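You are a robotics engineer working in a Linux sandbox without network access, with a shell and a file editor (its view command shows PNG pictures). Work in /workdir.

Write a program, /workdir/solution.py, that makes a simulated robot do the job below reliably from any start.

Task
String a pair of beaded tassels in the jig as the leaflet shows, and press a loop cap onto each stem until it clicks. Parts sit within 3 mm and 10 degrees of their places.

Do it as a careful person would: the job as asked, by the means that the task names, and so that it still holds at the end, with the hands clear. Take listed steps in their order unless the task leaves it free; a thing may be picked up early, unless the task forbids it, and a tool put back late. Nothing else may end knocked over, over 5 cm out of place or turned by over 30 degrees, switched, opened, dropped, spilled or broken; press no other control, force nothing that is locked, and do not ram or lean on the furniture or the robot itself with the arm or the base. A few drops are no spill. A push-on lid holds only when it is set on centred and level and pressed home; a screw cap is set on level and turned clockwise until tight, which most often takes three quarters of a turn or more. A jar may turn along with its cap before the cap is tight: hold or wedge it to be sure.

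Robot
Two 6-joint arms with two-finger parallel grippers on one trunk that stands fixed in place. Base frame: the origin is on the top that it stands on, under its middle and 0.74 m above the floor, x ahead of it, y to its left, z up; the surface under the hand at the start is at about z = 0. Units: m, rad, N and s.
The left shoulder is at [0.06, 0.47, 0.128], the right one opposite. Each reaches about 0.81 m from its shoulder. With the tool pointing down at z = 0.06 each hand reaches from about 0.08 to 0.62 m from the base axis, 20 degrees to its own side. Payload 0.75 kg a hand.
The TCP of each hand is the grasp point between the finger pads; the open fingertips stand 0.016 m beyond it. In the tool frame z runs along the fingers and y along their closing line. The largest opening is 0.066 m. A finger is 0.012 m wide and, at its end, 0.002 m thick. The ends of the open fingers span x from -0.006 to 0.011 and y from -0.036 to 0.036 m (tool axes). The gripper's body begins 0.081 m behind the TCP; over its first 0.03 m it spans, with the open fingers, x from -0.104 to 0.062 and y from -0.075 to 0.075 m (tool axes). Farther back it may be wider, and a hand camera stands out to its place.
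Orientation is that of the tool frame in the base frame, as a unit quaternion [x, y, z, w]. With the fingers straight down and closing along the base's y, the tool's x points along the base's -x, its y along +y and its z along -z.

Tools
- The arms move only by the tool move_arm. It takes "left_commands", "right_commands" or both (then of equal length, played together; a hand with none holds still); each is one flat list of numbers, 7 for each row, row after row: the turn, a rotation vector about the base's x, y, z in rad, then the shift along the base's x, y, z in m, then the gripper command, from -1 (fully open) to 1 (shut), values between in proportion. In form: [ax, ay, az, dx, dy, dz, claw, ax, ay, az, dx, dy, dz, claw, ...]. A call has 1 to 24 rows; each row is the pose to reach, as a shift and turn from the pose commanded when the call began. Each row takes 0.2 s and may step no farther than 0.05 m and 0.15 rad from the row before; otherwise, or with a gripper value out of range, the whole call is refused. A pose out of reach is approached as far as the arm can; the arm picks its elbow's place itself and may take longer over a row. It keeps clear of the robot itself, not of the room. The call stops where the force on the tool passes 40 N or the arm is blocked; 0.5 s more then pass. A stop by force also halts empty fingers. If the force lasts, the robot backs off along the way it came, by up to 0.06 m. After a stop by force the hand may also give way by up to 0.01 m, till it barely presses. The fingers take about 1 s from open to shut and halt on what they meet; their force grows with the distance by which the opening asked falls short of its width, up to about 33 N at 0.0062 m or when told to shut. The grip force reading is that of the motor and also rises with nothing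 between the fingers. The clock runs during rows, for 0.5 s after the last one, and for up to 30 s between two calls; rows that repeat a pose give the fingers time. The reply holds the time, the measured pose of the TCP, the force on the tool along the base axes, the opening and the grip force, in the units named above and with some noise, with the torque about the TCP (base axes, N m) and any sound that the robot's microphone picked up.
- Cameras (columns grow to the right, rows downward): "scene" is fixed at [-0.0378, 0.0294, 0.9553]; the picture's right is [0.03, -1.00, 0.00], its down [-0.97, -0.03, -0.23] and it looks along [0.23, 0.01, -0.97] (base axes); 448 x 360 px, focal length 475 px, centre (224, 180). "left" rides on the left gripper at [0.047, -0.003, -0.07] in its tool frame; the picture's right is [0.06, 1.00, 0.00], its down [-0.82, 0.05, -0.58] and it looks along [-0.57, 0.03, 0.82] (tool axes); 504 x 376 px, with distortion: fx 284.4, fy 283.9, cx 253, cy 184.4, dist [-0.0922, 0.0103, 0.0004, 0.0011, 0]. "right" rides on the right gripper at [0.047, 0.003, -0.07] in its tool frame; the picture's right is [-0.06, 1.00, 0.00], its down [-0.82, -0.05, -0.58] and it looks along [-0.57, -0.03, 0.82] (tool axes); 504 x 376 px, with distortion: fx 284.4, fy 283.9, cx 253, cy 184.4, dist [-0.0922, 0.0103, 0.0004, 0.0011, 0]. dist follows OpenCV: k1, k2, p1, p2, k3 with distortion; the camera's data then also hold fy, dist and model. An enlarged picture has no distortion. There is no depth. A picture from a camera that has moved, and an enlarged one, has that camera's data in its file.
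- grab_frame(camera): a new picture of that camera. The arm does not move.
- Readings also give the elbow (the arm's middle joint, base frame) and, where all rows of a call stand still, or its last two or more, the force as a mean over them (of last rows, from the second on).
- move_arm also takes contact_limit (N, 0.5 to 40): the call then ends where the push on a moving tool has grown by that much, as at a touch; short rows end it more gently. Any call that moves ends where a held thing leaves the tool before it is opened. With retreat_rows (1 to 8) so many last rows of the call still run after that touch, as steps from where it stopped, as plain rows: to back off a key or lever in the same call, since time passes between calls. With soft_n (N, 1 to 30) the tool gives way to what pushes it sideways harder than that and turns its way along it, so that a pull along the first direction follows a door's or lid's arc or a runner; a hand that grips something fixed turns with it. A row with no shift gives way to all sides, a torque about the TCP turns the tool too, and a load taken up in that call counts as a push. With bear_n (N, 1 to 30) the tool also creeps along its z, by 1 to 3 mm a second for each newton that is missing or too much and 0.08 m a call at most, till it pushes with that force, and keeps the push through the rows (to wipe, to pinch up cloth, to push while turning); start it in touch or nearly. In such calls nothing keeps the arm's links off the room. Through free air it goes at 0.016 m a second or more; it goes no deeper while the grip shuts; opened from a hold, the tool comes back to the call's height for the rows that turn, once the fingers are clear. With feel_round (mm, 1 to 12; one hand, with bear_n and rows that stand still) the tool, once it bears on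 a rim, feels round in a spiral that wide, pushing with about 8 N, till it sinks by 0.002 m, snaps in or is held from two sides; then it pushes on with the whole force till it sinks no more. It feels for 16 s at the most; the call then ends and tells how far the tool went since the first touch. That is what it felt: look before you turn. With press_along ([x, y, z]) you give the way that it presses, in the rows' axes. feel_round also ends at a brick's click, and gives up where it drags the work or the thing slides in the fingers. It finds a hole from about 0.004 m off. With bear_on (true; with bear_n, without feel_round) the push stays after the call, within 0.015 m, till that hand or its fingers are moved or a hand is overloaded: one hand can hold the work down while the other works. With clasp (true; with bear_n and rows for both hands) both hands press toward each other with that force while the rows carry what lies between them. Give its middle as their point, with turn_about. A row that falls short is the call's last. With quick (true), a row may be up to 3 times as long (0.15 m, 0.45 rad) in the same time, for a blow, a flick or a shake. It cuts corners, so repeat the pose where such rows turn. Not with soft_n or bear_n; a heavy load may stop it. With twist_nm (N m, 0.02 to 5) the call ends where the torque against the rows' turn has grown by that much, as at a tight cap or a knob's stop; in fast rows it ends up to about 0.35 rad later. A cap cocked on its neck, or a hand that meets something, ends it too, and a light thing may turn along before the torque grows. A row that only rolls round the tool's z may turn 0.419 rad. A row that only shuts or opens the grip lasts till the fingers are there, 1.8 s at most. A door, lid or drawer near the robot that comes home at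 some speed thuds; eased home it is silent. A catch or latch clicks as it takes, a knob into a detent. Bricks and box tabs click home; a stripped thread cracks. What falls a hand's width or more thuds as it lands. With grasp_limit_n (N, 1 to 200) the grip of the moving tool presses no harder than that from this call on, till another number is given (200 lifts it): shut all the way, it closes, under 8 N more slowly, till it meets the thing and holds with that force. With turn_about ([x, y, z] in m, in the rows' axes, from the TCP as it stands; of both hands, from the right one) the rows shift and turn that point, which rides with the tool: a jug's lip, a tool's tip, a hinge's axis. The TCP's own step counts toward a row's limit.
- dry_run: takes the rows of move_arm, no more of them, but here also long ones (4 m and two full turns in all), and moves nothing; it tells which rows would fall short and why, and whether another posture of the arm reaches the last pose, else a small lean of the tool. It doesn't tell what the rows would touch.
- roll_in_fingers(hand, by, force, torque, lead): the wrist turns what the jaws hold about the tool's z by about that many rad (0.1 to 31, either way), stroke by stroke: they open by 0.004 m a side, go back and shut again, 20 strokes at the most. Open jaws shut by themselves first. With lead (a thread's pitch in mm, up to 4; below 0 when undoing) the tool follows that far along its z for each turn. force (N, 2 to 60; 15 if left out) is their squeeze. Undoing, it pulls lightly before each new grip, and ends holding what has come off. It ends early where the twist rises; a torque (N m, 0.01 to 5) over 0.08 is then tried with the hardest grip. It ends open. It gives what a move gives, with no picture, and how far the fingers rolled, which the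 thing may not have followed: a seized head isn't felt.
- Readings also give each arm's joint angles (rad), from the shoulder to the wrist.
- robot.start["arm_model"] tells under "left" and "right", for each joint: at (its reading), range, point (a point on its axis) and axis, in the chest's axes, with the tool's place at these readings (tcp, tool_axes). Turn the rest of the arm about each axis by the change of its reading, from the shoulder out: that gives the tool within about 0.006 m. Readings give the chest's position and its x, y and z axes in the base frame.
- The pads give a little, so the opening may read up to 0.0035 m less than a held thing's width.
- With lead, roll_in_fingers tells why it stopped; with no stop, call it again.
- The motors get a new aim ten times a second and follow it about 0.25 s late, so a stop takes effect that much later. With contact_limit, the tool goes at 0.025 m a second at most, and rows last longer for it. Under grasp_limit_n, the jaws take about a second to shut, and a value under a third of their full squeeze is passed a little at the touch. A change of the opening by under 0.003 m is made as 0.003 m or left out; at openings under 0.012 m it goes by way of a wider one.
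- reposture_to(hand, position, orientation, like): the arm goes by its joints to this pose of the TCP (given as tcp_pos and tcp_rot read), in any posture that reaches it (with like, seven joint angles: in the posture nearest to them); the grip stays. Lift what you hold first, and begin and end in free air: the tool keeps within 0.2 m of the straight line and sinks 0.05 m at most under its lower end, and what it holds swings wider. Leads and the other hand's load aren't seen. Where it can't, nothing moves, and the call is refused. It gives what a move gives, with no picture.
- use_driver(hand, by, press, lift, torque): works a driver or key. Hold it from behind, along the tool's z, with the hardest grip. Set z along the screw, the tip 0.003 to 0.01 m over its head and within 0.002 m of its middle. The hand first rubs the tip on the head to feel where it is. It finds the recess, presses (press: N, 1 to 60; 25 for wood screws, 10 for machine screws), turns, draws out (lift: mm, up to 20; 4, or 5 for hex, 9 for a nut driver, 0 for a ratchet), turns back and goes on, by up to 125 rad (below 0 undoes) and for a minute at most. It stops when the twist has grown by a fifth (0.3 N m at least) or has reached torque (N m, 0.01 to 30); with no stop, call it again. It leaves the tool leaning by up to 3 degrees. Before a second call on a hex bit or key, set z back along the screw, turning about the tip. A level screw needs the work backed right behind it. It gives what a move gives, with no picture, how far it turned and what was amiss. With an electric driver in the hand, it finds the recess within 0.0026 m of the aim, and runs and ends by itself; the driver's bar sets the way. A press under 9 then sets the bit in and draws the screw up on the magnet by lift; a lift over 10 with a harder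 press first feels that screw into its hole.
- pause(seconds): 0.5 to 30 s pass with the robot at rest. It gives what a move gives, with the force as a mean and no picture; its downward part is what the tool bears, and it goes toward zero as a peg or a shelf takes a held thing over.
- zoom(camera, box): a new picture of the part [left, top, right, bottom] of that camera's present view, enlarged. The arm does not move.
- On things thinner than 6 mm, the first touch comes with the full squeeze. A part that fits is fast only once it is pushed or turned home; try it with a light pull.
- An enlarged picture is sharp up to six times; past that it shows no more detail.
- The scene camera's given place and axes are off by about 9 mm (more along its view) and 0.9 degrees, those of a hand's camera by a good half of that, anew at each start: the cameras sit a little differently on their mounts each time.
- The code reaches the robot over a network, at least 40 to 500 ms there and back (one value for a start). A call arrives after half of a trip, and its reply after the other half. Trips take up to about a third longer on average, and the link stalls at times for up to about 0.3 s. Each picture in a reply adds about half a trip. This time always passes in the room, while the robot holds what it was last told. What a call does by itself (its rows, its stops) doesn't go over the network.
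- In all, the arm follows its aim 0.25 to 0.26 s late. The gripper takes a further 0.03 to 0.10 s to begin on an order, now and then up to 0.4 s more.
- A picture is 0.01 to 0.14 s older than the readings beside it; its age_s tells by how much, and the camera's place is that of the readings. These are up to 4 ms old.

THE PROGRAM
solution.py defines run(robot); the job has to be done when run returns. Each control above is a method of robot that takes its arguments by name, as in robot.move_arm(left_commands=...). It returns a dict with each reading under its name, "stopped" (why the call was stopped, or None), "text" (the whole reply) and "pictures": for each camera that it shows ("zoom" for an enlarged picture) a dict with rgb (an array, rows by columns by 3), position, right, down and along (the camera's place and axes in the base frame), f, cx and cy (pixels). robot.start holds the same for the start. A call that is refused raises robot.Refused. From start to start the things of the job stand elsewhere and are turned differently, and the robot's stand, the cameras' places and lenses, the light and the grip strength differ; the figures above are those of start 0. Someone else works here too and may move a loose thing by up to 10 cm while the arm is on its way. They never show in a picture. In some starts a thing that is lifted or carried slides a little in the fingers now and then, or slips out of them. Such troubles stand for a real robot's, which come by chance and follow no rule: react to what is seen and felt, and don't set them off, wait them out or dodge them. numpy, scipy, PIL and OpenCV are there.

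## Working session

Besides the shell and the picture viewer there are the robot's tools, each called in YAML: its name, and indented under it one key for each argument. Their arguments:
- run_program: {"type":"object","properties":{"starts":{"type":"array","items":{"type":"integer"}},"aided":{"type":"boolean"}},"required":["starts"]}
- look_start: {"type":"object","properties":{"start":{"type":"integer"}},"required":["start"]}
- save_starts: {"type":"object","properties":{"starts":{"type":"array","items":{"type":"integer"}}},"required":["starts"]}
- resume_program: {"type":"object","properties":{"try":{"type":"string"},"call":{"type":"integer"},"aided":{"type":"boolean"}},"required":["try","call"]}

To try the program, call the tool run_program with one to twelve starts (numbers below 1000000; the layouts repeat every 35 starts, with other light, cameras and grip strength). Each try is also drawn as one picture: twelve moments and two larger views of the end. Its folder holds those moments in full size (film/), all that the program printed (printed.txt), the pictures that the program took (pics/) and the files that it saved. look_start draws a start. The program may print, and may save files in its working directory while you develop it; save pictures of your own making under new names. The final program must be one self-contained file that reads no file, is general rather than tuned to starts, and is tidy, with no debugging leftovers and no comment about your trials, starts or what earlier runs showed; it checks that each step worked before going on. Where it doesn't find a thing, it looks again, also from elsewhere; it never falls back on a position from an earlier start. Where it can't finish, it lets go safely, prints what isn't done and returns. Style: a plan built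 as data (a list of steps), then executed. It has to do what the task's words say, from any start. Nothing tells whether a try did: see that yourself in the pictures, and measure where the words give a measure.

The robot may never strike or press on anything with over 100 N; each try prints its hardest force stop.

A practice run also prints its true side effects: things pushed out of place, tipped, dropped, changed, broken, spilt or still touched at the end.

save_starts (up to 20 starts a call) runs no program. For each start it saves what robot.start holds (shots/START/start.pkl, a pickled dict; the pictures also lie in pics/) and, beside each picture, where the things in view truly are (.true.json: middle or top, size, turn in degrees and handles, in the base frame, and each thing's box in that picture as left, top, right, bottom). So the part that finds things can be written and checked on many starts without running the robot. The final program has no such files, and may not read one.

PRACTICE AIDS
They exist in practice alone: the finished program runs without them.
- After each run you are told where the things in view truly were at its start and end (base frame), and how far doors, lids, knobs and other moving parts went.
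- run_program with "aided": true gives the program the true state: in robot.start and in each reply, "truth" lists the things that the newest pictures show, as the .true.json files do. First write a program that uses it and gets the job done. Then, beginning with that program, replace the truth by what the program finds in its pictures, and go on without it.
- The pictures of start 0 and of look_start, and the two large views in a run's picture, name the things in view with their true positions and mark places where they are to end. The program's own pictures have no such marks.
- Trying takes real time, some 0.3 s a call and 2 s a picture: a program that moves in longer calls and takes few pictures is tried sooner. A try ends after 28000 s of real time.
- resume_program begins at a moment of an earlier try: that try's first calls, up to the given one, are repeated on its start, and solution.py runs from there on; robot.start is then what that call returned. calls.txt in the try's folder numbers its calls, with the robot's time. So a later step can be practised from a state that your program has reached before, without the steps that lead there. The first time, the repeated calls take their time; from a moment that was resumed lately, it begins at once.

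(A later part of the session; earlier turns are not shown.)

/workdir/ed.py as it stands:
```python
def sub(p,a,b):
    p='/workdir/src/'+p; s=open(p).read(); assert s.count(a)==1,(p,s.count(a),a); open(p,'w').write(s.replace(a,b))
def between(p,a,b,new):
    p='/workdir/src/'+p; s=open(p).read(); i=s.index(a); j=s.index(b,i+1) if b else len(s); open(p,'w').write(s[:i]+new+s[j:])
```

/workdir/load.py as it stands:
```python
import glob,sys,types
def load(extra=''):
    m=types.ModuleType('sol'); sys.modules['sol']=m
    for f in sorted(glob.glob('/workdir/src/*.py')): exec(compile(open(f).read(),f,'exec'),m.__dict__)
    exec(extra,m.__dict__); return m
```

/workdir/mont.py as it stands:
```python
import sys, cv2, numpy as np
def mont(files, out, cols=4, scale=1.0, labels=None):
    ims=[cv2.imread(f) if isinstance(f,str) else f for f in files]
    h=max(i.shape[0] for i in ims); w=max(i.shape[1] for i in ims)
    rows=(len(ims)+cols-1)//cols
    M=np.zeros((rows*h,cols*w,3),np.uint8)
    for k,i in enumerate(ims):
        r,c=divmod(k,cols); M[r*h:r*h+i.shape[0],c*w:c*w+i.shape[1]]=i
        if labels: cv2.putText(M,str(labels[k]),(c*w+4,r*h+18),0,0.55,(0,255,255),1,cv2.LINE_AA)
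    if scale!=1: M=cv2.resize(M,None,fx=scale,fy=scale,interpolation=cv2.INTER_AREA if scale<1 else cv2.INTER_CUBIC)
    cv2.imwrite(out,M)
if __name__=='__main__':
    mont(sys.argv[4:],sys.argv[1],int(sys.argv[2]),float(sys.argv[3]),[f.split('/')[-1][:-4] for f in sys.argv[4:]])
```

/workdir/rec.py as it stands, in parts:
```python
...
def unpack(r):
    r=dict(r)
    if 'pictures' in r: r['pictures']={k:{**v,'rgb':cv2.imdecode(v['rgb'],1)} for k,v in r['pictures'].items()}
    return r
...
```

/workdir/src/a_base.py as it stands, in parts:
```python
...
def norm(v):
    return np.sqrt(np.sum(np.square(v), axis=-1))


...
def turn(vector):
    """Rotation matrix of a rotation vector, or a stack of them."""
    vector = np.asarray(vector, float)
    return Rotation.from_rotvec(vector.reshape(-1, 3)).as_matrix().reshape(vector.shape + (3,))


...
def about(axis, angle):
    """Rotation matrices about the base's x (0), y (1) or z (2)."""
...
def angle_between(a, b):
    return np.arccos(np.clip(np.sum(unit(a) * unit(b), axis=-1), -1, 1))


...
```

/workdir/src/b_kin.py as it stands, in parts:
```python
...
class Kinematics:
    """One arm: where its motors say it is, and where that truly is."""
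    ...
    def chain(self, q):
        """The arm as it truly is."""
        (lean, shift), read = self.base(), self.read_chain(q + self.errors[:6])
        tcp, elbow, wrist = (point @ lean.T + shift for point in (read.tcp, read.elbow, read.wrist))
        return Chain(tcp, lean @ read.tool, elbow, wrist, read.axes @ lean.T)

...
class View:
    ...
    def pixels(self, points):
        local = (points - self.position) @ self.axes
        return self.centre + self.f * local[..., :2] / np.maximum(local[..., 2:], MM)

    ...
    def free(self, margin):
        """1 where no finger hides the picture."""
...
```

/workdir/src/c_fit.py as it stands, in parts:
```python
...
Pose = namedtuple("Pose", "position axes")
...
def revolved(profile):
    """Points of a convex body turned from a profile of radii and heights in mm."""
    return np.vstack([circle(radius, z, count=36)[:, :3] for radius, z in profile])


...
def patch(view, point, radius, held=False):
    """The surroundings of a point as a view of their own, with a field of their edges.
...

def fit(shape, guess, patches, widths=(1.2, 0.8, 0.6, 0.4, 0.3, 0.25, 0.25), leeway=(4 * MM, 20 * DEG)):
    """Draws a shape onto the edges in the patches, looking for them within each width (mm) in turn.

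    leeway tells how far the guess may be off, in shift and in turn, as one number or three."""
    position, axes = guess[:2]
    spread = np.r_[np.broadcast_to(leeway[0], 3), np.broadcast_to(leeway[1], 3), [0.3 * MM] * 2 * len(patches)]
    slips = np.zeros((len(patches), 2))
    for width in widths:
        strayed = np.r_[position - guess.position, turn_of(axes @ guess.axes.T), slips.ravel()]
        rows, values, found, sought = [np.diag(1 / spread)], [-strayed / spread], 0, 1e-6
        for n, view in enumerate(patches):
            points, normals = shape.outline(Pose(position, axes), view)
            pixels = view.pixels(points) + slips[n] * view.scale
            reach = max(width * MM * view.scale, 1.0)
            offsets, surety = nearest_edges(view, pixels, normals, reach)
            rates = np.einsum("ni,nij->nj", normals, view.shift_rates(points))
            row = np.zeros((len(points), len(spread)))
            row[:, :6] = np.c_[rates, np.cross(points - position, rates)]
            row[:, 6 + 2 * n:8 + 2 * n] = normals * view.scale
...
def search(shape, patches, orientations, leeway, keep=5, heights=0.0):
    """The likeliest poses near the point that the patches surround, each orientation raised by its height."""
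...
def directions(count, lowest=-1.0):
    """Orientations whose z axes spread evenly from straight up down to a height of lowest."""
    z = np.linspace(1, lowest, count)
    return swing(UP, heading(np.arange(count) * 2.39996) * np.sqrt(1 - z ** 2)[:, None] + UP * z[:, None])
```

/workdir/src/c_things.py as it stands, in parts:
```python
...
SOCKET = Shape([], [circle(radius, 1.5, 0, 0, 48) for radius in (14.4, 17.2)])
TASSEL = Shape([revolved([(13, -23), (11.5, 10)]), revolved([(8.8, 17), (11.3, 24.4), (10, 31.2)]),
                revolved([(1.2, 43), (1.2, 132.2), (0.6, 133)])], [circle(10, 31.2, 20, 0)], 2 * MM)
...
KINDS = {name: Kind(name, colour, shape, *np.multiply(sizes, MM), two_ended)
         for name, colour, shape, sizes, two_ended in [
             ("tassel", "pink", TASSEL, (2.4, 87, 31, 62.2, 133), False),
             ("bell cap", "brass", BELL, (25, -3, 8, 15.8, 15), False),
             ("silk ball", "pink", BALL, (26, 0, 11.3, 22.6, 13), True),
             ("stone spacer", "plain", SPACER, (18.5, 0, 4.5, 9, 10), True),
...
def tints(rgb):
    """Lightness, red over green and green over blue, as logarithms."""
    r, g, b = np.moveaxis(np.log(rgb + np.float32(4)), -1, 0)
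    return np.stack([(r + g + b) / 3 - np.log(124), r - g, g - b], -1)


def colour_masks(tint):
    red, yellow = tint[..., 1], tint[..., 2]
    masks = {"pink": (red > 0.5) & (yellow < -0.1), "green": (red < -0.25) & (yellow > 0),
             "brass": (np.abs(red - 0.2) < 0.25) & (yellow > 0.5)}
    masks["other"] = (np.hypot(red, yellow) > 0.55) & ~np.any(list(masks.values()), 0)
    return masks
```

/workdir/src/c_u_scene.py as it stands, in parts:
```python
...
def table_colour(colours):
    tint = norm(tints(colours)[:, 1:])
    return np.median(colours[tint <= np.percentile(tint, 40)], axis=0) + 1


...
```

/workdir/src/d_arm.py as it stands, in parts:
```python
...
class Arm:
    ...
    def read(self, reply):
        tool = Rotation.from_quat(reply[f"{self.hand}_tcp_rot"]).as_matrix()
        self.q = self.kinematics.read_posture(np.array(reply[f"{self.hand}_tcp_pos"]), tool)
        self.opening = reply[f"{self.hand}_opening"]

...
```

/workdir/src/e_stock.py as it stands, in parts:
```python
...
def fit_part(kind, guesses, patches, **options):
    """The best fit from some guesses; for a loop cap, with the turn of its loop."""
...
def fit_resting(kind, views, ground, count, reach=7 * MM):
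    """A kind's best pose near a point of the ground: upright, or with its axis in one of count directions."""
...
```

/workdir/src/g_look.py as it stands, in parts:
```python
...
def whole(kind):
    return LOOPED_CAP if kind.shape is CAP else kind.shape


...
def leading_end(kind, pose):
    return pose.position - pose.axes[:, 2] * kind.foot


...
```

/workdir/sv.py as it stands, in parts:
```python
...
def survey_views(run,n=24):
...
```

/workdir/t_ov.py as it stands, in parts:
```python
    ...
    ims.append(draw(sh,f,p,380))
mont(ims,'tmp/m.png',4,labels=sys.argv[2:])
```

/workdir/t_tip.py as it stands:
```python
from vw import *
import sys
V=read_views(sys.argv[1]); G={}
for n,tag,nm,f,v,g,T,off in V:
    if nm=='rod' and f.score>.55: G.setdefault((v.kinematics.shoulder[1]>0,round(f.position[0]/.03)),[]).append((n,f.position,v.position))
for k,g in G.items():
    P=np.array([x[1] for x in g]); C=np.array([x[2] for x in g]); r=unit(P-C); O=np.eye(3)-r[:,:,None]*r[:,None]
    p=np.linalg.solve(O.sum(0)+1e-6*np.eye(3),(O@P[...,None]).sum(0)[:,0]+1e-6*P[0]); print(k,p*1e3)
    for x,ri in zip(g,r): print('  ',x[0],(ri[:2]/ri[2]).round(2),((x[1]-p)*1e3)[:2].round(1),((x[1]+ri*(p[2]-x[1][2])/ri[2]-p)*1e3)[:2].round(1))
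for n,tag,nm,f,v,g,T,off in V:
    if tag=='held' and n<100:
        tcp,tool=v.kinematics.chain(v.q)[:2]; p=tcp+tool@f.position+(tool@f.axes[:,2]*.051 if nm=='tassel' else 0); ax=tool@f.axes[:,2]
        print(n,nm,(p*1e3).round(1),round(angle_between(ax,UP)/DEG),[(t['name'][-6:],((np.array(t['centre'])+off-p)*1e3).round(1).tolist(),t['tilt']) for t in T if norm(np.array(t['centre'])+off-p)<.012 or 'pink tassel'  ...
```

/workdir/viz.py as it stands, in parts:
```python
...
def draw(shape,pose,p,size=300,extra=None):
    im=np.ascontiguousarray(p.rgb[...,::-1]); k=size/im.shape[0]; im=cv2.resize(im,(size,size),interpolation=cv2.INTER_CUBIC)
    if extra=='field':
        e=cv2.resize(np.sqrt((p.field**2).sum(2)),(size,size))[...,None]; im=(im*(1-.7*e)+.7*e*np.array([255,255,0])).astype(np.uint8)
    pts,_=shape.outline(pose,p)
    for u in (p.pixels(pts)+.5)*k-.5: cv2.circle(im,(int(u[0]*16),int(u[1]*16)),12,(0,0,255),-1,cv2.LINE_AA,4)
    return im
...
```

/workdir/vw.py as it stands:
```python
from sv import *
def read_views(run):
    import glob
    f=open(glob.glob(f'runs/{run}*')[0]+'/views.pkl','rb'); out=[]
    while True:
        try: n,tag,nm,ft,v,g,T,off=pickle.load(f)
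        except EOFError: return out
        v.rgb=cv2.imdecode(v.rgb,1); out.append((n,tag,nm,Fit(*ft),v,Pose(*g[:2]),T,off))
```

```bash
cd /workdir && python3 t_tip.py 015 2>&1 | cut -c1-200 | head -80; cat sv.py viz.py
```

```text
(np.True_, 9) [268.12  62.42 176.39]
   12 [-0.22 -0.13] [-0.7 -0.3] [-0.3 -0.1]
   30 [0.34 0.19] [1.  0.4] [0.4 0.1]
   36 [0.02 0.31] [0.1 1.2] [0.1 0.7]
   45 [-0.33 -0.08] [0.5 0.1] [1.1 0.2]
   73 [-0.31 -0.25] [-0.6 -0.5] [-0.2 -0.1]
   79 [-0.37  0.08] [-1. -0.] [-0.4 -0.2]
   87 [-0.42  0.27] [0.6 0.2] [ 1.2 -0.2]
   93 [-0.28  0.22] [-1.   0.4] [-0.5  0. ]
   122 [-0.31 -0.03] [-0.8 -0.2] [-0.2 -0.1]
   128 [-0.34 -0.03] [-0.6 -0.4] [-0.  -0.3]
   131 [ 0.02 -0.34] [-0.5 -0.5] [-0.6  0. ]
   139 [0.01 0.22] [-0.3 -0.4] [-0.3 -0.7]
   154 [0.27 0.24] [0.4 0.8] [-0.   0.4]
   160 [0.27 0.22] [0.4 0.8] [0.  0.4]
(np.False_, 7) [211.63 -22.59 176.93]
   18 [0.34 0.09] [0.3 0.1] [-0.  0.]
   23 [0.35 0.23] [0.4 0.2] [ 0. -0.]
(np.False_, 9) [269.22  60.43 178.28]
   103 [ 0.3  -0.11] [-0.   0.1] [0.  0.1]
   112 [-0.26  0.09] [ 0.  -0.1] [-0.  -0.1]
2 tassel [226.3  90.2 131.3] 1 [('tassel', [-1.1, -0.8, 5.7], 2)]
4 tassel [268.9  61.9 134. ] 4 [('tassel', [-1.7, -1.4, 4.0], 1)]
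5 tassel [275.5  11.  132.3] 6 [('tassel', [-1.2, -0.6, 4.7], 6)]
7 tassel [268.2  62.2 134.4] 3 [('tassel', [-1.0, -0.8, 4.6], 1)]
8 tassel [225.8  91.  135.7] 4 [('tassel', [-1.6, 0.4, 4.3], 5)]
10 tassel [268.4  62.4 130.4] 0 [('tassel', [-0.2, 0.0, 3.6], 1)]
11 tassel [267.3  61.8 113.2] 1 [('tassel', [-1.0, -0.4, 2.8], 1)]
14 tassel [229.6 -58.9 132.8] 1 [('tassel', [-0.3, 2.3, 4.2], 1)]
16 tassel [213.1 -24.7 133.4] 1 [('tassel', [0.2, 2.1, 2.6], 1)]
17 tassel [212.7 -23.  114.3] 0 [('tassel', [0.6, 1.4, 2.7], 2)]
22 bell cap [238.6  -5.  184.2] 1 [('ll cap', [-1.3, 1.4, -1.2], 2)]
24 bell cap [212.4 -22.2 195.8] 0 [('tassel', [-2.2, 1.6, -99.8], 0), ('ll cap', [-1.2, 1.6, -0.8], 1)]
25 bell cap [212.8 -24.2 176.7] 0 [('tassel', [-1.5, 2.6, -80.7], 1), ('ll cap', [-1.5, 1.6, -0.7], 1)]
29 bell cap [266.6  91.5 187.6] 2 [('ll cap', [-1.4, -1.1, -0.6], 3)]
31 bell cap [273.1  62.2 195.3] 1 [('tassel', [-4.9, -0.8, -99.3], 0), ('ll cap', [-0.9, -0.8, -1.3], 5)]
32 bell cap [276.6  61.2 181.9] 41 [('tassel', [-9.3, 0.2, -85.9], 0), ('ll cap', [-2.3, -0.8, -0.9], 46)]
35 silk ball [248.3  58.9 195.4] 1 [('k ball', [-0.1, -1.5, 0.6], 1)]
37 silk ball [271.1  64.9 198. ] 0 [('k ball', [0.2, -1.5, -0.0], 0)]
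38 silk ball [268.3  65.7 179.7] 0 [('k ball', [-0.0, -2.3, 0.3], 1)]
44 silk ball [235.3  52.8 205.1] 1 [('k ball', [-0.7, -0.2, 0.9], 1)]
46 silk ball [271.8  63.9 197.8] 0 [('k ball', [-1.2, -0.2, 1.2], 0)]
47 silk ball [269.9  62.3 182. ] 0 [('k ball', [-1.4, -0.6, 1.0], 1)]
72 stone spacer [259.3  80.8 177. ] 2 [('spacer', [0.2, -0.3, 1.0], 1)]
74 stone spacer [268.9  62.  191.8] 0 [('spacer', [0.7, -0.5, 0.2], 1)]
75 stone spacer [268.   61.6 173.5] 1 [('spacer', [0.5, -0.1, 0.5], 1)]
78 drum bead [259.4  87.9 197.2] 1 [('m bead', [0.1, -0.4, 1.8], 1)]
80 drum bead [268.1  63.2 198.5] 0 [('m bead', [0.4, -0.7, 1.5], 1)]
81 drum bead [267.2  62.4 177. ] 1 [('m bead', [0.4, -0.9, 2.0], 1)]
86 stone spacer [243.6  80.1 191.6] 3 [('spacer', [-1.1, -0.6, 0.4], 1)]
88 stone spacer [272.5  63.9 191.1] 2 [('spacer', [-0.9, -0.4, -0.1], 3)]
89 stone spacer [270.4  62.8 173.1] 1 [('spacer', [-0.9, -0.3, -0.1], 3)]
92 pearl [282.7  80.7 179.7] 2 [('l bead', [0.9, -1.2, 1.3], 1)]
94 pearl [265.6  60.5 194.2] 1 [('l bead', [1.0, -1.0, 1.8], 0)]
95 pearl [266.4  62.9 176.1] 0 [('l bead', [1.1, -0.5, 1.9], 1)]
"""dev: survey views of a logged run"""
from load import load
S=load(); from sol import *
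import rec,pickle,os
np.set_printoptions(precision=2,suppress=True,linewidth=200)
def survey_views(run,n=24):
    L=rec.read('runs/'+run); start=rec.unpack(L[0][2]); K={h:Kinematics(start,h) for h in HANDS}; views=[]; last=start; truth={}
    for name,kw,r in L:
        for t in r.get('truth',[]) if len(views)<n else []: truth.setdefault((t['name'],tuple(t['centre'])),t)
        if 'left_opening' in r: last=r
        if name=='grab_frame' and len(views)<n:
            h=kw['camera']; views.append(View(rec.unpack(r)['pictures'][h],K[h],last[h+'_opening']))
    return K,views,list(truth.values())
import cv2,numpy as np
def draw(shape,pose,p,size=300,extra=None):
    im=np.ascontiguousarray(p.rgb[...,::-1]); k=size/im.shape[0]; im=cv2.resize(im,(size,size),interpolation=cv2.INTER_CUBIC)
    if extra=='field':
        e=cv2.resize(np.sqrt((p.field**2).sum(2)),(size,size))[...,None]; im=(im*(1-.7*e)+.7*e*np.array([255,255,0])).astype(np.uint8)
    pts,_=shape.outline(pose,p)
    for u in (p.pixels(pts)+.5)*k-.5: cv2.circle(im,(int(u[0]*16),int(u[1]*16)),12,(0,0,255),-1,cv2.LINE_AA,4)
    return im
NAMES={'brass bell cap':'bell cap','pink silk ball':'silk ball','blue silk ball':'silk ball','stone spacer':'spacer','green drum bead':'drum bead','red drum bead':'drum bead','pearl bead':'pearl','brass loop cap':'loop cap'}
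```

```bash
cd /workdir && cat > t_tas.py <<'E'
from vw import *
from viz import draw
from mont import mont
V={x[0]:x for x in read_views('015')}; ims=[]
for i in (1,13,2,14,5,16):
    n,tag,nm,f,v,g,T,off=V[i]
    p=patch(v,f.position,.04 if tag=='examine' else .028,held=tag=='held'); p.rgb=(255*(p.rgb/255.)**.6).astype(np.uint8)
    ims.append(draw(TASSEL,f,p,440))
mont(ims,'tmp/m.png',3)
E
python3 t_tas.py
```

```text
(no output)
```

View /workdir/tmp/m.png

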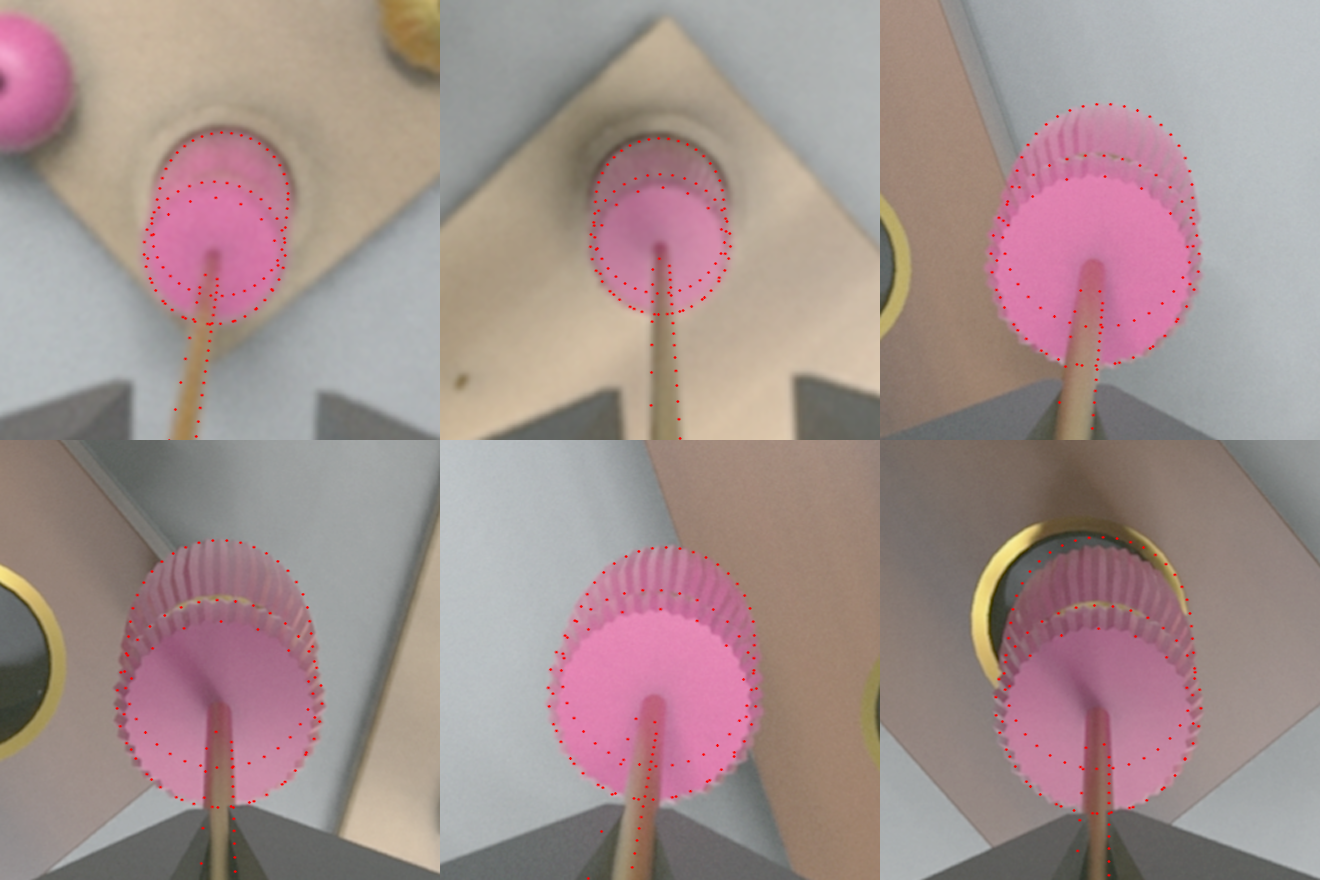

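```bash
cd /workdir && cat > t_x.py <<'E'
from vw import *
V=read_views('015')
K,views,_=survey_views('015_start1')
grey={}
for h in HANDS:
    cols=np.vstack([v.rgb[v.free(.003)>0][::37] for v in views if v.kinematics is K[h]]).astype(np.float32)
    grey[h=='left']=table_colour(cols); print(h,grey[h=='left'])
for n,tag,nm,f,v,g,T,off in V:
    if nm in('rod','socket') or n>140 : continue
    sh=KINDS[nm].shape
    pts=f.position+(sh.bodies[1] if nm=='tassel' else sh.bodies[0])@f.axes.T*1
    c=pts.mean(0); pts=c+(pts-c)*.8
    m=np.zeros(v.rgb.shape[:2],np.uint8); cv2.fillConvexPoly(m,cv2.convexHull(np.round(v.pixels(pts)).astype(np.int32)),1)
    if not m.any(): continue
    t=tints(v.rgb[m>0]*120/grey[bool(v.kinematics.shoulder[1]>0)])
    print(n,tag,nm,f'{f.score:.2f}',np.median(t,0),{k:round(float(x.mean()),2) for k,x in colour_masks(t).items() if x.mean()>.05})
E
python3 t_x.py | awk '{k=$2 $3; c[k]++; if (c[k]<=5) print}' | cut -c1-140
```

```text
left [144. 150. 153.]
right [152. 156. 156.]
1 examine tassel 0.56 [-3.25 -0.02  0.04] {}
2 held tassel 0.43 [-3.25 -0.01  0.03] {'green': 0.08}
4 held tassel 0.43 [-3.24  0.02  0.01] {}
5 held tassel 0.33 [-3.24  0.01  0.04] {'green': 0.07}
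7 held tassel 0.39 [-3.25  0.03  0.01] {'green': 0.07}
8 held tassel 0.34 [-3.24 -0.02  0.03] {'green': 0.05}
13 examine tassel 0.56 [-3.26  0.02  0.02] {}
19 examine bell cap 0.57 [-3.26  0.01  0.  ] {}
20 examine bell cap 0.51 [-3.26  0.01  0.01] {}
21 examine bell cap 0.58 [-3.26  0.01  0.01] {}
22 held bell cap 0.56 [-3.25  0.    0.01] {}
24 held bell cap 0.55 [-3.25  0.01  0.  ] {}
25 held bell cap 0.54 [-3.25  0.01  0.  ] {}
26 target bell cap 0.55 [-3.25 -0.   -0.01] {}
27 examine bell cap 0.55 [-3.25  0.01  0.  ] {}
28 examine bell cap 0.57 [-3.25  0.01  0.  ] {}
29 held bell cap 0.45 [-3.25 -0.    0.  ] {}
31 held bell cap 0.50 [-3.24 -0.01 -0.01] {}
33 target bell cap 0.38 [-3.25 -0.02 -0.02] {}
34 examine silk ball 0.74 [-3.25 -0.    0.01] {}
35 held silk ball 0.69 [-3.25  0.02  0.03] {}
37 held silk ball 0.70 [-3.25 -0.    0.01] {}
38 held silk ball 0.59 [-3.24  0.02  0.03] {}
39 target silk ball 0.22 [-3.25  0.01 -0.  ] {}
40 target silk ball 0.09 [-3.25  0.01  0.01] {}
41 target silk ball 0.22 [-3.25  0.02  0.  ] {}
42 examine silk ball 0.75 [-3.25  0.01 -0.01] {}
43 examine silk ball 0.68 [-3.25  0.02  0.01] {}
44 held silk ball 0.64 [-3.25  0.01 -0.  ] {}
46 held silk ball 0.62 [-3.24  0.01 -0.  ] {}
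48 target silk ball 0.44 [-3.25  0.01  0.  ] {}
49 examine silk ball 0.23 [-3.25  0.01  0.03] {'green': 0.05}
50 examine silk ball 0.20 [-3.25  0.03  0.  ] {}
52 examine tassel 0.18 [-3.24  0.01 -0.05] {}
53 examine tassel 0.16 [-3.24  0.02  0.01] {}
69 examine tassel 0.18 [-3.25  0.04  0.01] {}
71 examine stone spacer 0.62 [-3.25 -0.02  0.01] {'green': 0.06}
72 held stone spacer 0.66 [-3.25  0.05  0.02] {'green': 0.07}
74 held stone spacer 0.58 [-3.25  0.05  0.02] {'green': 0.07}
75 held stone spacer 0.54 [-3.25  0.05  0.02] {'green': 0.06}
76 target stone spacer 0.39 [-3.25  0.    0.  ] {}
77 examine drum bead 0.78 [-3.27  0.    0.03] {}
78 held drum bead 0.70 [-3.24  0.01  0.03] {}
80 held drum bead 0.72 [-3.24  0.    0.04] {}
81 held drum bead 0.70 [-3.26 -0.01  0.03] {}
82 target drum bead 0.56 [-3.26  0.01  0.  ] {'green': 0.07}
83 examine stone spacer 0.57 [-3.25  0.03  0.  ] {'green': 0.07}
84 examine stone spacer 0.61 [-3.25  0.05  0.02] {'green': 0.07}
85 examine stone spacer 0.58 [-3.25 -0.02  0.  ] {'green': 0.07}
86 held stone spacer 0.67 [-3.25  0.    0.01] {'green': 0.06}
88 held stone spacer 0.57 [-3.25  0.01  0.01] {'green': 0.07}
90 target stone spacer 0.46 [-3.25  0.01  0.  ] {}
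91 examine pearl 0.68 [-3.25  0.03 -0.05] {}
92 held pearl 0.54 [-3.25  0.03 -0.04] {}
94 held pearl 0.57 [-3.25  0.03 -0.05] {}
95 held pearl 0.57 [-3.25  0.03 -0.04] {}
96 target pearl 0.45 [-3.25  0.03 -0.03] {}
97 examine loop cap 0.57 [-3.25  0.02  0.01] {}
98 examine loop cap 0.75 [-3.25  0.02  0.  ] {}
100 examine loop cap 0.61 [-3.25 -0.    0.03] {}
101 examine loop cap 0.56 [-3.25  0.01 -0.02] {}
102 held loop cap 0.55 [-3.26 -0.01  0.01] {}
104 held loop cap 0.56 [-3.25 -0.01 -0.01] {}
105 held loop cap 0.57 [-3.26 -0.01 -0.01] {}
107 held loop cap 0.62 [-3.25 -0.01 -0.01] {}
108 held loop cap 0.59 [-3.25 -0.   -0.02] {}
114 examine loop cap 0.68 [-3.25  0.02 -0.01] {}
```

```bash
cd /workdir && sed -i 's/v.rgb\[m>0\]\*120/v.rgb[m>0]*120./' t_x.py && python3 t_x.py | awk '{k=$2 $3; c[k]++; if (c[k]<=4) print}' | cut -c1-140
```

```text
left [144. 150. 153.]
right [152. 156. 156.]
1 examine tassel 0.56 [-0.23  0.95 -0.49] {'pink': 0.97}
2 held tassel 0.43 [-0.16  0.91 -0.46] {'pink': 0.96}
4 held tassel 0.43 [-0.27  0.94 -0.47] {'pink': 0.97}
5 held tassel 0.33 [-0.11  0.88 -0.43] {'pink': 0.97}
7 held tassel 0.39 [-0.16  0.93 -0.47] {'pink': 0.97}
13 examine tassel 0.56 [-0.3   0.7  -0.33] {'pink': 0.96}
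19 examine bell cap 0.57 [-0.86  0.19  0.79] {'brass': 0.96}
20 examine bell cap 0.51 [-0.83  0.19  0.79] {'brass': 1.0}
21 examine bell cap 0.58 [-0.89  0.19  0.79] {'brass': 0.96}
22 held bell cap 0.56 [-1.07  0.17  0.75] {'brass': 0.87}
24 held bell cap 0.55 [-0.98  0.17  0.74] {'brass': 0.88}
25 held bell cap 0.54 [-0.99  0.17  0.74] {'brass': 0.87}
26 target bell cap 0.55 [-0.72  0.19  0.78] {'brass': 0.92}
27 examine bell cap 0.55 [-0.82  0.22  0.77] {'brass': 0.92}
29 held bell cap 0.45 [-0.92  0.17  0.75] {'brass': 0.89}
33 target bell cap 0.38 [-0.22  0.77 -0.36] {'pink': 0.96}
34 examine silk ball 0.74 [-0.62  0.79 -0.39] {'pink': 0.98}
35 held silk ball 0.69 [-0.84  0.7  -0.33] {'pink': 0.91}
37 held silk ball 0.70 [-0.77  0.7  -0.33] {'pink': 0.91}
38 held silk ball 0.59 [-0.89  0.7  -0.32] {'pink': 0.91}
39 target silk ball 0.22 [-0.47  0.89 -0.45] {'pink': 0.96}
40 target silk ball 0.09 [-0.24  0.9  -0.43] {'pink': 0.69, 'brass': 0.13, 'other': 0.06}
41 target silk ball 0.22 [-0.47  0.78 -0.38] {'pink': 0.86, 'other': 0.05}
42 examine silk ball 0.75 [-0.2   0.93 -0.49] {'pink': 0.97}
43 examine silk ball 0.68 [-0.58  0.79 -0.39] {'pink': 0.96}
44 held silk ball 0.64 [-0.62  0.83 -0.43] {'pink': 0.94}
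48 target silk ball 0.44 [-0.41  0.85 -0.44] {'pink': 0.93}
49 examine silk ball 0.23 [-0.39  0.8  -0.4 ] {'pink': 0.76}
52 examine tassel 0.18 [-0.28  0.84 -0.42] {'pink': 1.0}
53 examine tassel 0.16 [-0.94  0.66 -0.26] {'pink': 0.65}
71 examine stone spacer 0.62 [-0.24 -0.04 -0.03] {}
72 held stone spacer 0.66 [-0.67 -0.05 -0.02] {}
74 held stone spacer 0.58 [-0.68 -0.05 -0.02] {}
75 held stone spacer 0.54 [-0.73 -0.05 -0.02] {}
76 target stone spacer 0.39 [-0.25 -0.03 -0.02] {}
77 examine drum bead 0.78 [-0.93 -0.91  0.34] {'green': 0.95}
78 held drum bead 0.70 [-0.99 -0.88  0.35] {'green': 0.93, 'brass': 0.06}
80 held drum bead 0.72 [-0.99 -0.9   0.35] {'green': 0.93, 'brass': 0.06}
81 held drum bead 0.70 [-0.91 -0.87  0.34] {'green': 0.92, 'brass': 0.06}
82 target drum bead 0.56 [-0.79 -0.86  0.35] {'green': 0.95}
83 examine stone spacer 0.57 [-0.27 -0.03 -0.  ] {}
84 examine stone spacer 0.61 [-0.19 -0.01  0.  ] {}
85 examine stone spacer 0.58 [-0.26 -0.03 -0.  ] {}
86 held stone spacer 0.67 [-0.26 -0.04 -0.02] {}
90 target stone spacer 0.46 [-0.01 -0.03 -0.02] {'brass': 0.1}
91 examine pearl 0.68 [-0.07  0.02  0.07] {}
92 held pearl 0.54 [-0.09  0.02  0.06] {}
94 held pearl 0.57 [-0.05  0.03  0.06] {}
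95 held pearl 0.57 [-0.02  0.03  0.06] {}
96 target pearl 0.45 [0.34 0.03 0.05] {'brass': 0.06}
97 examine loop cap 0.57 [-0.71  0.19  0.79] {'brass': 0.95}
98 examine loop cap 0.75 [-0.71  0.19  0.77] {'brass': 0.97}
100 examine loop cap 0.61 [-0.81  0.24  0.84] {'brass': 1.0}
101 examine loop cap 0.56 [-1.01  0.26  0.81] {'brass': 1.0}
102 held loop cap 0.55 [-1.48  0.15  0.61] {'brass': 0.75}
104 held loop cap 0.56 [-1.38  0.15  0.6 ] {'brass': 0.75}
105 held loop cap 0.57 [-1.43  0.16  0.62] {'brass': 0.75}
107 held loop cap 0.62 [-1.39  0.16  0.59] {'brass': 0.73}
```

```bash
cd /workdir && cat > t_x.py <<'E'
from sv import *
import re,sys
run='015_start1'
L=rec.read('runs/'+run); start=rec.unpack(L[0][2]); K={h:Kinematics(start,h) for h in HANDS}
lines=open(f'runs/{run}/dev.txt').read().split('\n')
np.set_printoptions(precision=1)
k=0
for ln in lines:
    m=re.match(r'\[(\d+) .*hover miss \[(.*?)\]',ln)
    if not m: continue
    n=int(m[1]); miss=np.array(m[2].split(),float); i=n
    h='left' if 'left_commands' in L[n][1] else 'right'
    while L[i][0]=='move_arm': i-=1
    def P(j):
        r=L[j][2]; return (np.array(r[h+'_tcp_pos'])+Rotation.from_quat(r[h+'_tcp_rot']).as_matrix()@[.004,0,.02])*1e3
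    print(n,h,' '.join(str(P(j)-P(n)+miss) for j in [i-1,*range(i+1,n+2)]))
    k+=1
    if k>34: break
E
python3 t_x.py
```

```text
55 left [2.6 0.5 5.7] [-1.2  0.1 -0.8] [-1.1 -0.1 -1.1] [-0.1 -0.2 -0.3] [-1.2 -2.3 -8.4]
67 left [1.1 1.5 5.8] [ 1.  -0.1  2.6] [0.2 0.7 0.6] [ 0.  -0.3 -0.2] [-1.2  1.7 -0.3] [-1.4  0.9  0.1] [-0.8 -2.3 -8.4]
75 left [1.4 1.1 2.7] [-0.5 -0.2  1.2] [  0.1   0.1 -15. ]
100 right [ 0.7 -1.6  5.7] [ 1.4 -0.8  0.8] [-0.6  0.5  0.5] [-0.7  0.2  0.3] [ 0.1 -0.5 -0.5] [  1.   -0.1 -13.4]
126 right [-0.1  1.2  5. ] [-0.6 -0.1 -0.1] [  0.1  -1.2 -13.9]
151 left [ 2.3 -0.7  4.7] [ 1.2 -0.8  0.4] [ 0.9 -0.2  0.9] [0.4 0.5 0.3] [ 0.5 -0.6 -8.8]
171 left [2.1 0.  4.3] [0.  0.4 0.6] [ -0.6   1.  -14.3]
242 left [1.  1.4 3.4] [ 0.   0.2 -0.5] [ -1.   -0.5 -12.3]
923 left [0.7 0.5 4.7] [-0.2 -1.1  0.2] [-0.7 -0.1 -0.8] [ -0.2   0.3 -13.2]
943 left [0.5 1.6 5. ] [0.8 0.8 0.6] [0.4 0.1 0.6] [ -0.2   0.7 -16.7]
969 left [2.4 1.6 3.1] [-0.8 -0.3  2.9] [-0.5  0.1 -0.8] [ -0.3  -0.1 -15. ]
991 left [-1.9 -2.2  4.3] [ 0.6 -0.4 -1.1] [-0.2  0.3  0.1] [ -0.6   0.3 -13.2]
1021 right [-0.6  2.9  4.9] [ 2.8 -1.2  0.8] [ 0.6 -0.1  0.1] [-0.9 -0.3 -7.6]
1031 right [0.8 3.4 7.2] [-0.1 -2.1 -3.7] [-0.5 -0.6  2.2] [0.3 0.1 1.2] [ 0.  -1.  -7.4]
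1041 right [1.9 2.2 8.5] [-0.9 -2.  -3.6] [-1.  -0.2  1.2] [-0.5  0.1  0. ] [-1.  -1.8 -7.4]
1050 right [ 4.3 -0.5  8.2] [-3.3 -0.2 -3.7] [-0.5 -0.2 -0.1] [-0.6 -0.8 -7.2]
1139 left [-0.5 -0.3  3.8] [-0.1 -1.3 -0.3] [-0.1 -0.2  0.3] [ 1.1 -0.9 -7.6]
1147 left [-0.6 -1.   5. ] [0.7 0.  0.8] [ 0.2 -0.6 -7.6]
1155 left [0.3 0.3 5.3] [-0.2 -0.2 -0.7] [ 0.1 -1.9 -7.8]
1163 left [-1.1 -1.3  5.4] [ 0.  -0.4 -1.2] [ 0.  -0.5 -7.1]
1235 left [1.1 1.5 7.9] [-1.6  0.8 -1.3] [ 0.1 -0.2 -0.9] [ 0.5 -1.4 -7. ]
1243 left [ 0.1 -0.3  4.6] [ 0.  -0.7 -0.9] [-0.3 -1.3 -6.9]
1251 left [ 0.8 -0.3  6.3] [-0.1 -0.3 -1.5] [ 0.1 -2.  -6.7]
1317 left [ 0.3 -1.3  5.8] [-1.1  0.1  1.2] [-1.1 -0.6  1. ] [-0.4 -0.1  0.5] [  0.8  -0.5 -12.1]
1326 left [ 0.1 -0.7  5.5] [0.3 0.2 0.6] [ 1.  -2.2 -7.3]
1334 left [0.5 0.  4.9] [-0.7  0.3  0.5] [ 0.6 -1.2 -7.2]
1343 left [-0.4  0.6  4.6] [-0.9  0.2 -0.1] [ 0.4 -0.6  0.5] [ 0.5 -0.  -6.9]
```

```bash
cd /workdir && cat > tmp/e.py <<'E'
from ed import *
sub('c_fit.py','''def fit(shape, guess, patches, widths=(1.2, 0.8, 0.6, 0.4, 0.3, 0.25, 0.25), leeway=(4 * MM, 20 * DEG)):
    """Draws a shape onto the edges in the patches, looking for them within each width (mm) in turn.

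    leeway tells how far the guess may be off, in shift and in turn, as one number or three."""
''','''def fit(shape, guess, patches, widths=(1.2, 0.8, 0.6, 0.4, 0.3, 0.25, 0.25), leeway=(4 * MM, 20 * DEG), pivot=0.0):
    """Draws a shape onto the edges in the patches, looking for them within each width (mm) in turn.

    leeway tells how far the guess may be off, in shift at the height of the pivot and in turn."""
''')
sub('c_fit.py','''        rows, values, found, sought = [np.diag(1 / spread)], [-strayed / spread], 0, 1e-6
''','''        strayed[:3] += (axes[:, 2] - guess.axes[:, 2]) * pivot
        prior = np.eye(len(spread))
        prior[:3, 3:6] = np.cross(np.eye(3), axes[:, 2] * pivot).T
        rows, values, found, sought = [prior / spread[:, None]], [-strayed / spread], 0, 1e-6
''')
sub('c_things.py','revolved([(13, -23), (11.5, 10)])','revolved([(13, -31), (11.5, 10)])')
E
PYTHONPATH=. python3 tmp/e.py
cat > t_x.py <<'E'
from vw import *
V=read_views('015')
def truth(v,f,nm,T,off,inhand):
    tcp,tool=v.kinematics.chain(v.q)[:2] if inhand else (np.zeros(3),np.eye(3))
    ax=tool@f.axes[:,2]; p=tcp+tool@f.position+(ax*.051 if nm=='tassel' else 0)
    t=min(T,key=lambda t:norm(np.array(t['centre'])+off-p))
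    return f'{f.score:.2f} tilt {angle_between(ax,UP)/DEG:.1f}/{t["tilt"]} err {((np.array(t["centre"])+off-p)*1e3).round(1)}'
for n,tag,nm,f,v,g,T,off in V:
    if nm=='tassel' and tag=='examine' and n<20:
        f=fit_resting(KINDS[nm],[v],f.position*[1,1,0]+UP*.008,300); print(n,truth(v,f,nm,T,off,0))
    if nm=='tassel' and tag=='held':
        if n in(2,14): prev=Pose(np.array([4,0,12.5])*MM-g.axes[:,2]*.087,g.axes)
        P=[patch(v,prev.position,.045,held=True)]
        a=fit(TASSEL,prev,P,(1,.7,.5,.4,.4),([1.5*MM,.3*MM,1*MM],np.array([.7,3,1])*DEG),.087)
        b=fit(TASSEL,prev,P,(4,3,2,1.5,1,.7,.5,.4,.4),([1.5*MM,.3*MM,1*MM],np.array([.7,3,1])*DEG),.087)
        print(n,truth(v,a,nm,T,off,1),(leading_end(KINDS[nm],a)*1e3).round(1),'|',truth(v,b,nm,T,off,1),(leading_end(KINDS[nm],b)*1e3).round(1),round(b.evidence-a.evidence,1),((b.position+b.axes[:,2]*.087)*1e3).round(1))
        prev=Pose(*(b if b.evidence>a.evidence+2 else a)[:2])
for n,tag,nm,f,v,g,T,off in V:
    if tag=='held' and nm!='tassel' and n<110:
        k=KINDS[nm]; P=[patch(v,f.position,k.span+.010,held=True)]; o=[]
        for d in(-6,0,6):
            a=fit(whole(k),Pose(f.position,about(1,d*DEG)@f.axes),P,leeway=([2 * MM, 0.5 * MM, MM], 4 * DEG)); o.append(f'{np.arctan2(a.axes[0,2],-a.axes[2,2])/DEG:.1f}({a.evidence:.0f})')
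        gs=search(k.shape,P,f.axes@directions(120,.3),[5*MM,MM,3*MM],3); b=fit_part(k,gs,P,leeway=([2 * MM, 0.5 * MM, 1.5 * MM], 6 * DEG))
        print(n,nm,*o,f'other {angle_between(b.axes[:,2],f.axes[:,2])/DEG:.0f}deg {b.evidence-f.evidence:+.1f}',truth(v,f,nm,T,off,1))
E
python3 t_x.py
```

```text
1 0.50 tilt 1.1/0 err [-1.1 -1.4  2.9]
2 0.33 tilt 1.1/2 err [-3.5 -2.4 12.9] [ -6.2   0.2 129.3] | 0.33 tilt 1.1/2 err [-3.9 -2.7 13.9] [ -6.5   0.  130.3] 0.5 [ 2.1 -0.1 12.6]
4 0.34 tilt 1.2/1 err [-3.  -2.8 12.1] [ -5.9   0.5 128.6] | 0.33 tilt 3.0/1 err [-3.  -2.7 10.7] [ -3.    0.1 127.5] -1.6 [ 1.7 -0.1  9.6]
5 0.33 tilt 4.8/6 err [-3.6 -2.7 11. ] [ -8.8   0.4 127.6] | 0.35 tilt 4.2/6 err [-4.6 -3.3 12.3] [ -9.    0.4 128.9] 2.6 [ 2.7 -0.2 11.5]
7 0.38 tilt 2.7/1 err [-3.3 -2.5 13.6] [ -8.7   0.1 129.3] | 0.33 tilt 3.0/1 err [-3.1 -2.4 13. ] [ -8.    0.2 128.9] -6.1 [ 1.7 -0.1 11.3]
8 0.36 tilt 2.6/5 err [-4.6 -2.7 14.1] [-10.9  -1.3 129.8] | 0.39 tilt 2.7/5 err [-4.8 -2.7 14.5] [-10.9  -1.6 130.2] 3.5 [ 1.5  0.1 12.8]
10 0.40 tilt 2.7/1 err [-3.6 -2.5 14.7] [-10.7  -1.9 130.3] | 0.41 tilt 2.7/1 err [-3.6 -2.5 14.8] [-10.7  -2.  130.5] 1.5 [ 1.1  0.2 13.1]
11 0.37 tilt 3.2/1 err [-4.6 -2.8 14.9] [ -9.6  -1.1 130.9] | 0.39 tilt 3.4/1 err [-4.6 -2.9 14.8] [ -9.3  -0.8 130.8] 2.2 [-0.1  0.1 13.2]
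13 0.56 tilt 0.2/0 err [-0.8  1.5  1. ]
14 0.38 tilt 0.7/1 err [0.4 2.7 7.8] [ -6.8  -0.4 128.1] | 0.39 tilt 0.7/1 err [0.4 2.7 7.8] [ -6.7  -0.3 128.1] 0.2 [ 3.6 -0.1 10.5]
16 0.44 tilt 0.4/1 err [-0.   2.3  5. ] [ -6.1  -0.  125.7] | 0.41 tilt 1.0/1 err [0.4 2.5 4.9] [ -4.5   0.1 125.7] -3.2 [ 3.1 -0.2  7.9]
17 0.42 tilt 1.9/2 err [0.  1.5 3.7] [ -5.5   0.1 124.2] | 0.45 tilt 0.7/2 err [0.5 1.6 3.6] [ -3.9   0.1 124.3] 3.5 [ 3.6 -0.2  6.5]
22 bell cap 19.9(31) 19.8(31) 19.6(31) other 0deg +2.1 0.56 tilt 1.5/2 err [-1.3  1.4 -1.2]
24 bell cap 19.8(32) 19.7(32) 19.5(32) other 0deg +3.1 0.55 tilt 0.3/1 err [-1.2  1.6 -0.8]
25 bell cap 19.6(31) 19.4(31) 19.3(30) other 0deg +2.4 0.54 tilt 0.3/1 err [-1.5  1.6 -0.7]
29 bell cap 6.0(21) 5.8(21) 5.7(21) other 1deg +2.7 0.45 tilt 1.8/3 err [-1.4 -1.1 -0.6]
31 bell cap 6.3(24) 6.1(24) 6.0(23) other 0deg -1.3 0.50 tilt 0.8/5 err [-0.9 -0.8 -1.3]
32 bell cap 48.0(27) 47.8(27) 47.6(27) other 0deg -2.7 0.55 tilt 41.1/46 err [-2.3 -0.8 -0.9]
35 silk ball 0.6(40) 0.3(45) 0.2(45) other 0deg +0.8 0.69 tilt 0.9/1 err [-0.1 -1.5  0.6]
37 silk ball 0.5(41) 0.4(42) 0.1(42) other 0deg -2.8 0.70 tilt 0.5/0 err [ 0.2 -1.5 -0. ]
38 silk ball 0.7(39) 0.4(39) 0.3(39) other 0deg +5.3 0.59 tilt 0.3/1 err [-0.  -2.3  0.3]
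44 silk ball 29.6(42) 29.5(42) 29.4(42) other 0deg +3.1 0.64 tilt 0.9/1 err [-0.7 -0.2  0.9]
46 silk ball 29.5(31) 29.4(31) 29.2(31) other 0deg -5.1 0.62 tilt 0.3/0 err [-1.2 -0.2  1.2]
47 silk ball 29.4(37) 29.3(37) 23.3(25) other 0deg +1.9 0.61 tilt 0.3/1 err [-1.4 -0.6  1. ]
72 stone spacer 0.8(45) 0.5(45) 0.2(45) other 1deg -0.0 0.66 tilt 1.8/1 err [ 0.2 -0.3  1. ]
74 stone spacer 1.4(38) 1.1(38) 0.8(37) other 0deg -0.6 0.58 tilt 0.5/1 err [ 0.7 -0.5  0.2]
75 stone spacer 1.9(36) 1.6(36) 1.2(35) other 0deg +1.1 0.54 tilt 0.8/1 err [ 0.5 -0.1  0.5]
78 drum bead 5.6(63) 5.2(62) 5.3(61) other 0deg +1.5 0.70 tilt 0.6/1 err [ 0.1 -0.4  1.8]
80 drum bead 5.9(62) 5.8(61) 5.6(61) other 1deg -0.6 0.72 tilt 0.4/1 err [ 0.4 -0.7  1.5]
81 drum bead 6.2(63) 6.1(63) 5.9(62) other 0deg +1.9 0.70 tilt 1.1/1 err [ 0.4 -0.9  2. ]
86 stone spacer 39.1(49) 37.8(50) 32.7(46) other 1deg +1.6 0.67 tilt 3.2/1 err [-1.1 -0.6  0.4]
88 stone spacer 41.0(34) 39.8(36) 31.9(30) other 10deg -0.6 0.57 tilt 1.6/3 err [-0.9 -0.4 -0.1]
89 stone spacer 41.5(40) 40.6(39) 38.9(39) other 9deg -4.1 0.60 tilt 0.9/3 err [-0.9 -0.3 -0.1]
92 pearl 0.8(27) 0.3(27) 0.0(26) other 0deg +0.6 0.54 tilt 1.6/1 err [ 0.9 -1.2  1.3]
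94 pearl -0.8(28) -1.1(31) -1.5(31) other 0deg +1.6 0.57 tilt 1.5/0 err [ 1.  -1.   1.8]
95 pearl -0.6(30) -1.0(30) -1.3(30) other 0deg +0.5 0.57 tilt 0.1/1 err [ 1.1 -0.5  1.9]
102 loop cap 17.1(24) 14.3(29) 12.2(30) other 1deg -1.1 0.55 tilt 2.2/0 err [-20.7  27.1 -19.9]
104 loop cap 17.2(24) 12.3(29) 12.0(29) other 1deg +1.4 0.56 tilt 1.7/0 err [ -1.5   0.1 -25.5]
105 loop cap 16.1(25) 14.3(27) 12.7(27) other 2deg -2.4 0.57 tilt 0.8/0 err [ -0.1  60.2 -20.7]
107 loop cap 13.0(29) 12.8(31) 12.5(31) other 0deg -2.7 0.62 tilt 0.7/0 err [ -2.8  -0.5 -27.9]
108 loop cap 15.8(28) 13.9(29) 12.3(31) other 3deg -2.1 0.59 tilt 0.1/0 err [-10.3  36.6 -21.6]
```

```bash
cd /workdir && python3 - <<'E'
s=open('t_x.py').read()
s=s[:s.rindex('for n,tag,nm,f,v,g,T,off in V:')]
s=s.replace("prev=Pose(np.array([4,0,12.5])*MM-g.axes[:,2]*.087,g.axes)","prev=Pose(g.position+g.axes[:,2]*(.009 if n==2 else .006),g.axes)").replace(",.087)",",pv)").replace("*.087)","*pv)").replace("        P=[patch","        pv=.078 if n<13 else .081; P=[patch")
s+='''
        if n in(2,4,5,14,16,17): ims.append(draw(TASSEL,prev,patch(v,prev.position,.026,held=True),400))
mont(ims,'tmp/m.png',3)
'''
open('t_x.py','w').write('from viz import draw\nfrom mont import mont\nims=[]\n'+s)
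E
python3 t_x.py
```

```text
1 0.50 tilt 1.1/0 err [-1.1 -1.4  2.9]
2 0.34 tilt 1.3/2 err [-2.7 -1.9  0.6] [ -4.2   0.8 117.1] | 0.33 tilt 1.3/2 err [-2.7 -1.9  0.6] [ -4.2   0.8 117.1] -0.2 [ 4.2 -0.   8.4]
4 0.33 tilt 1.2/1 err [-2.2 -2.4 -0.1] [ -3.8   0.7 116.6] | 0.32 tilt 1.1/1 err [-2.1 -2.4  0.4] [ -3.9   0.7 117.1] -1.2 [ 4.2 -0.1  8.4]
5 0.37 tilt 6.1/6 err [-0.6 -1.1  1. ] [ -7.    0.4 117.4] | 0.35 tilt 4.2/6 err [-2.5 -2.4 -1. ] [ -6.5   0.3 115.7] -2.9 [ 4.4 -0.1  7.2]
7 0.48 tilt 1.2/1 err [ 0.8 -0.3  1.7] [ -6.6   0.1 117.7] | 0.43 tilt 1.6/1 err [ 0.3 -0.6  1.8] [ -4.9   0.3 118. ] -6.2 [6.9 0.  9.6]
8 0.48 tilt 4.8/5 err [ 0.1 -0.1  2. ] [ -8.4  -1.3 117.7] | 0.48 tilt 4.6/5 err [-0.  -0.2  2.2] [ -8.4  -1.4 117.9] -0.3 [ 8.3  0.1 10.2]
10 0.47 tilt 1.3/1 err [0.9 0.1 1.2] [ -8.   -1.5 117.2] | 0.47 tilt 1.3/1 err [0.9 0.1 1.2] [ -8.   -1.5 117.1] -0.2 [8.7 0.1 9.4]
11 0.49 tilt 0.5/1 err [-0.2 -0.2  1. ] [ -7.   -0.5 117.3] | 0.49 tilt 0.4/1 err [-0.1 -0.2  0.7] [ -6.6  -0.3 117.1] -0.2 [7.8 0.1 9. ]
13 0.56 tilt 0.2/0 err [-0.8  1.5  1. ]
14 0.42 tilt 0.7/1 err [-1.4  2.3  1.6] [ -5.7   0.1 121.9] | 0.43 tilt 0.8/1 err [-1.4  2.2  1.5] [ -5.7   0.1 121.8] 0.3 [ 6.   0.1 10.4]
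16 0.46 tilt 1.1/1 err [-1.2  2.   1.4] [ -5.6   0.1 122.1] | 0.44 tilt 0.2/1 err [-0.9  2.1  1.3] [ -4.6   0.2 122.1] -2.3 [ 5.  -0.1 10.5]
17 0.43 tilt 2.5/2 err [-0.9  1.2  1.6] [ -5.4  -0.  122.1] | 0.44 tilt 1.0/2 err [-0.4  1.4  1.5] [ -3.8   0.3 122.1] 1.5 [ 4.5 -0.2 10.5]
```

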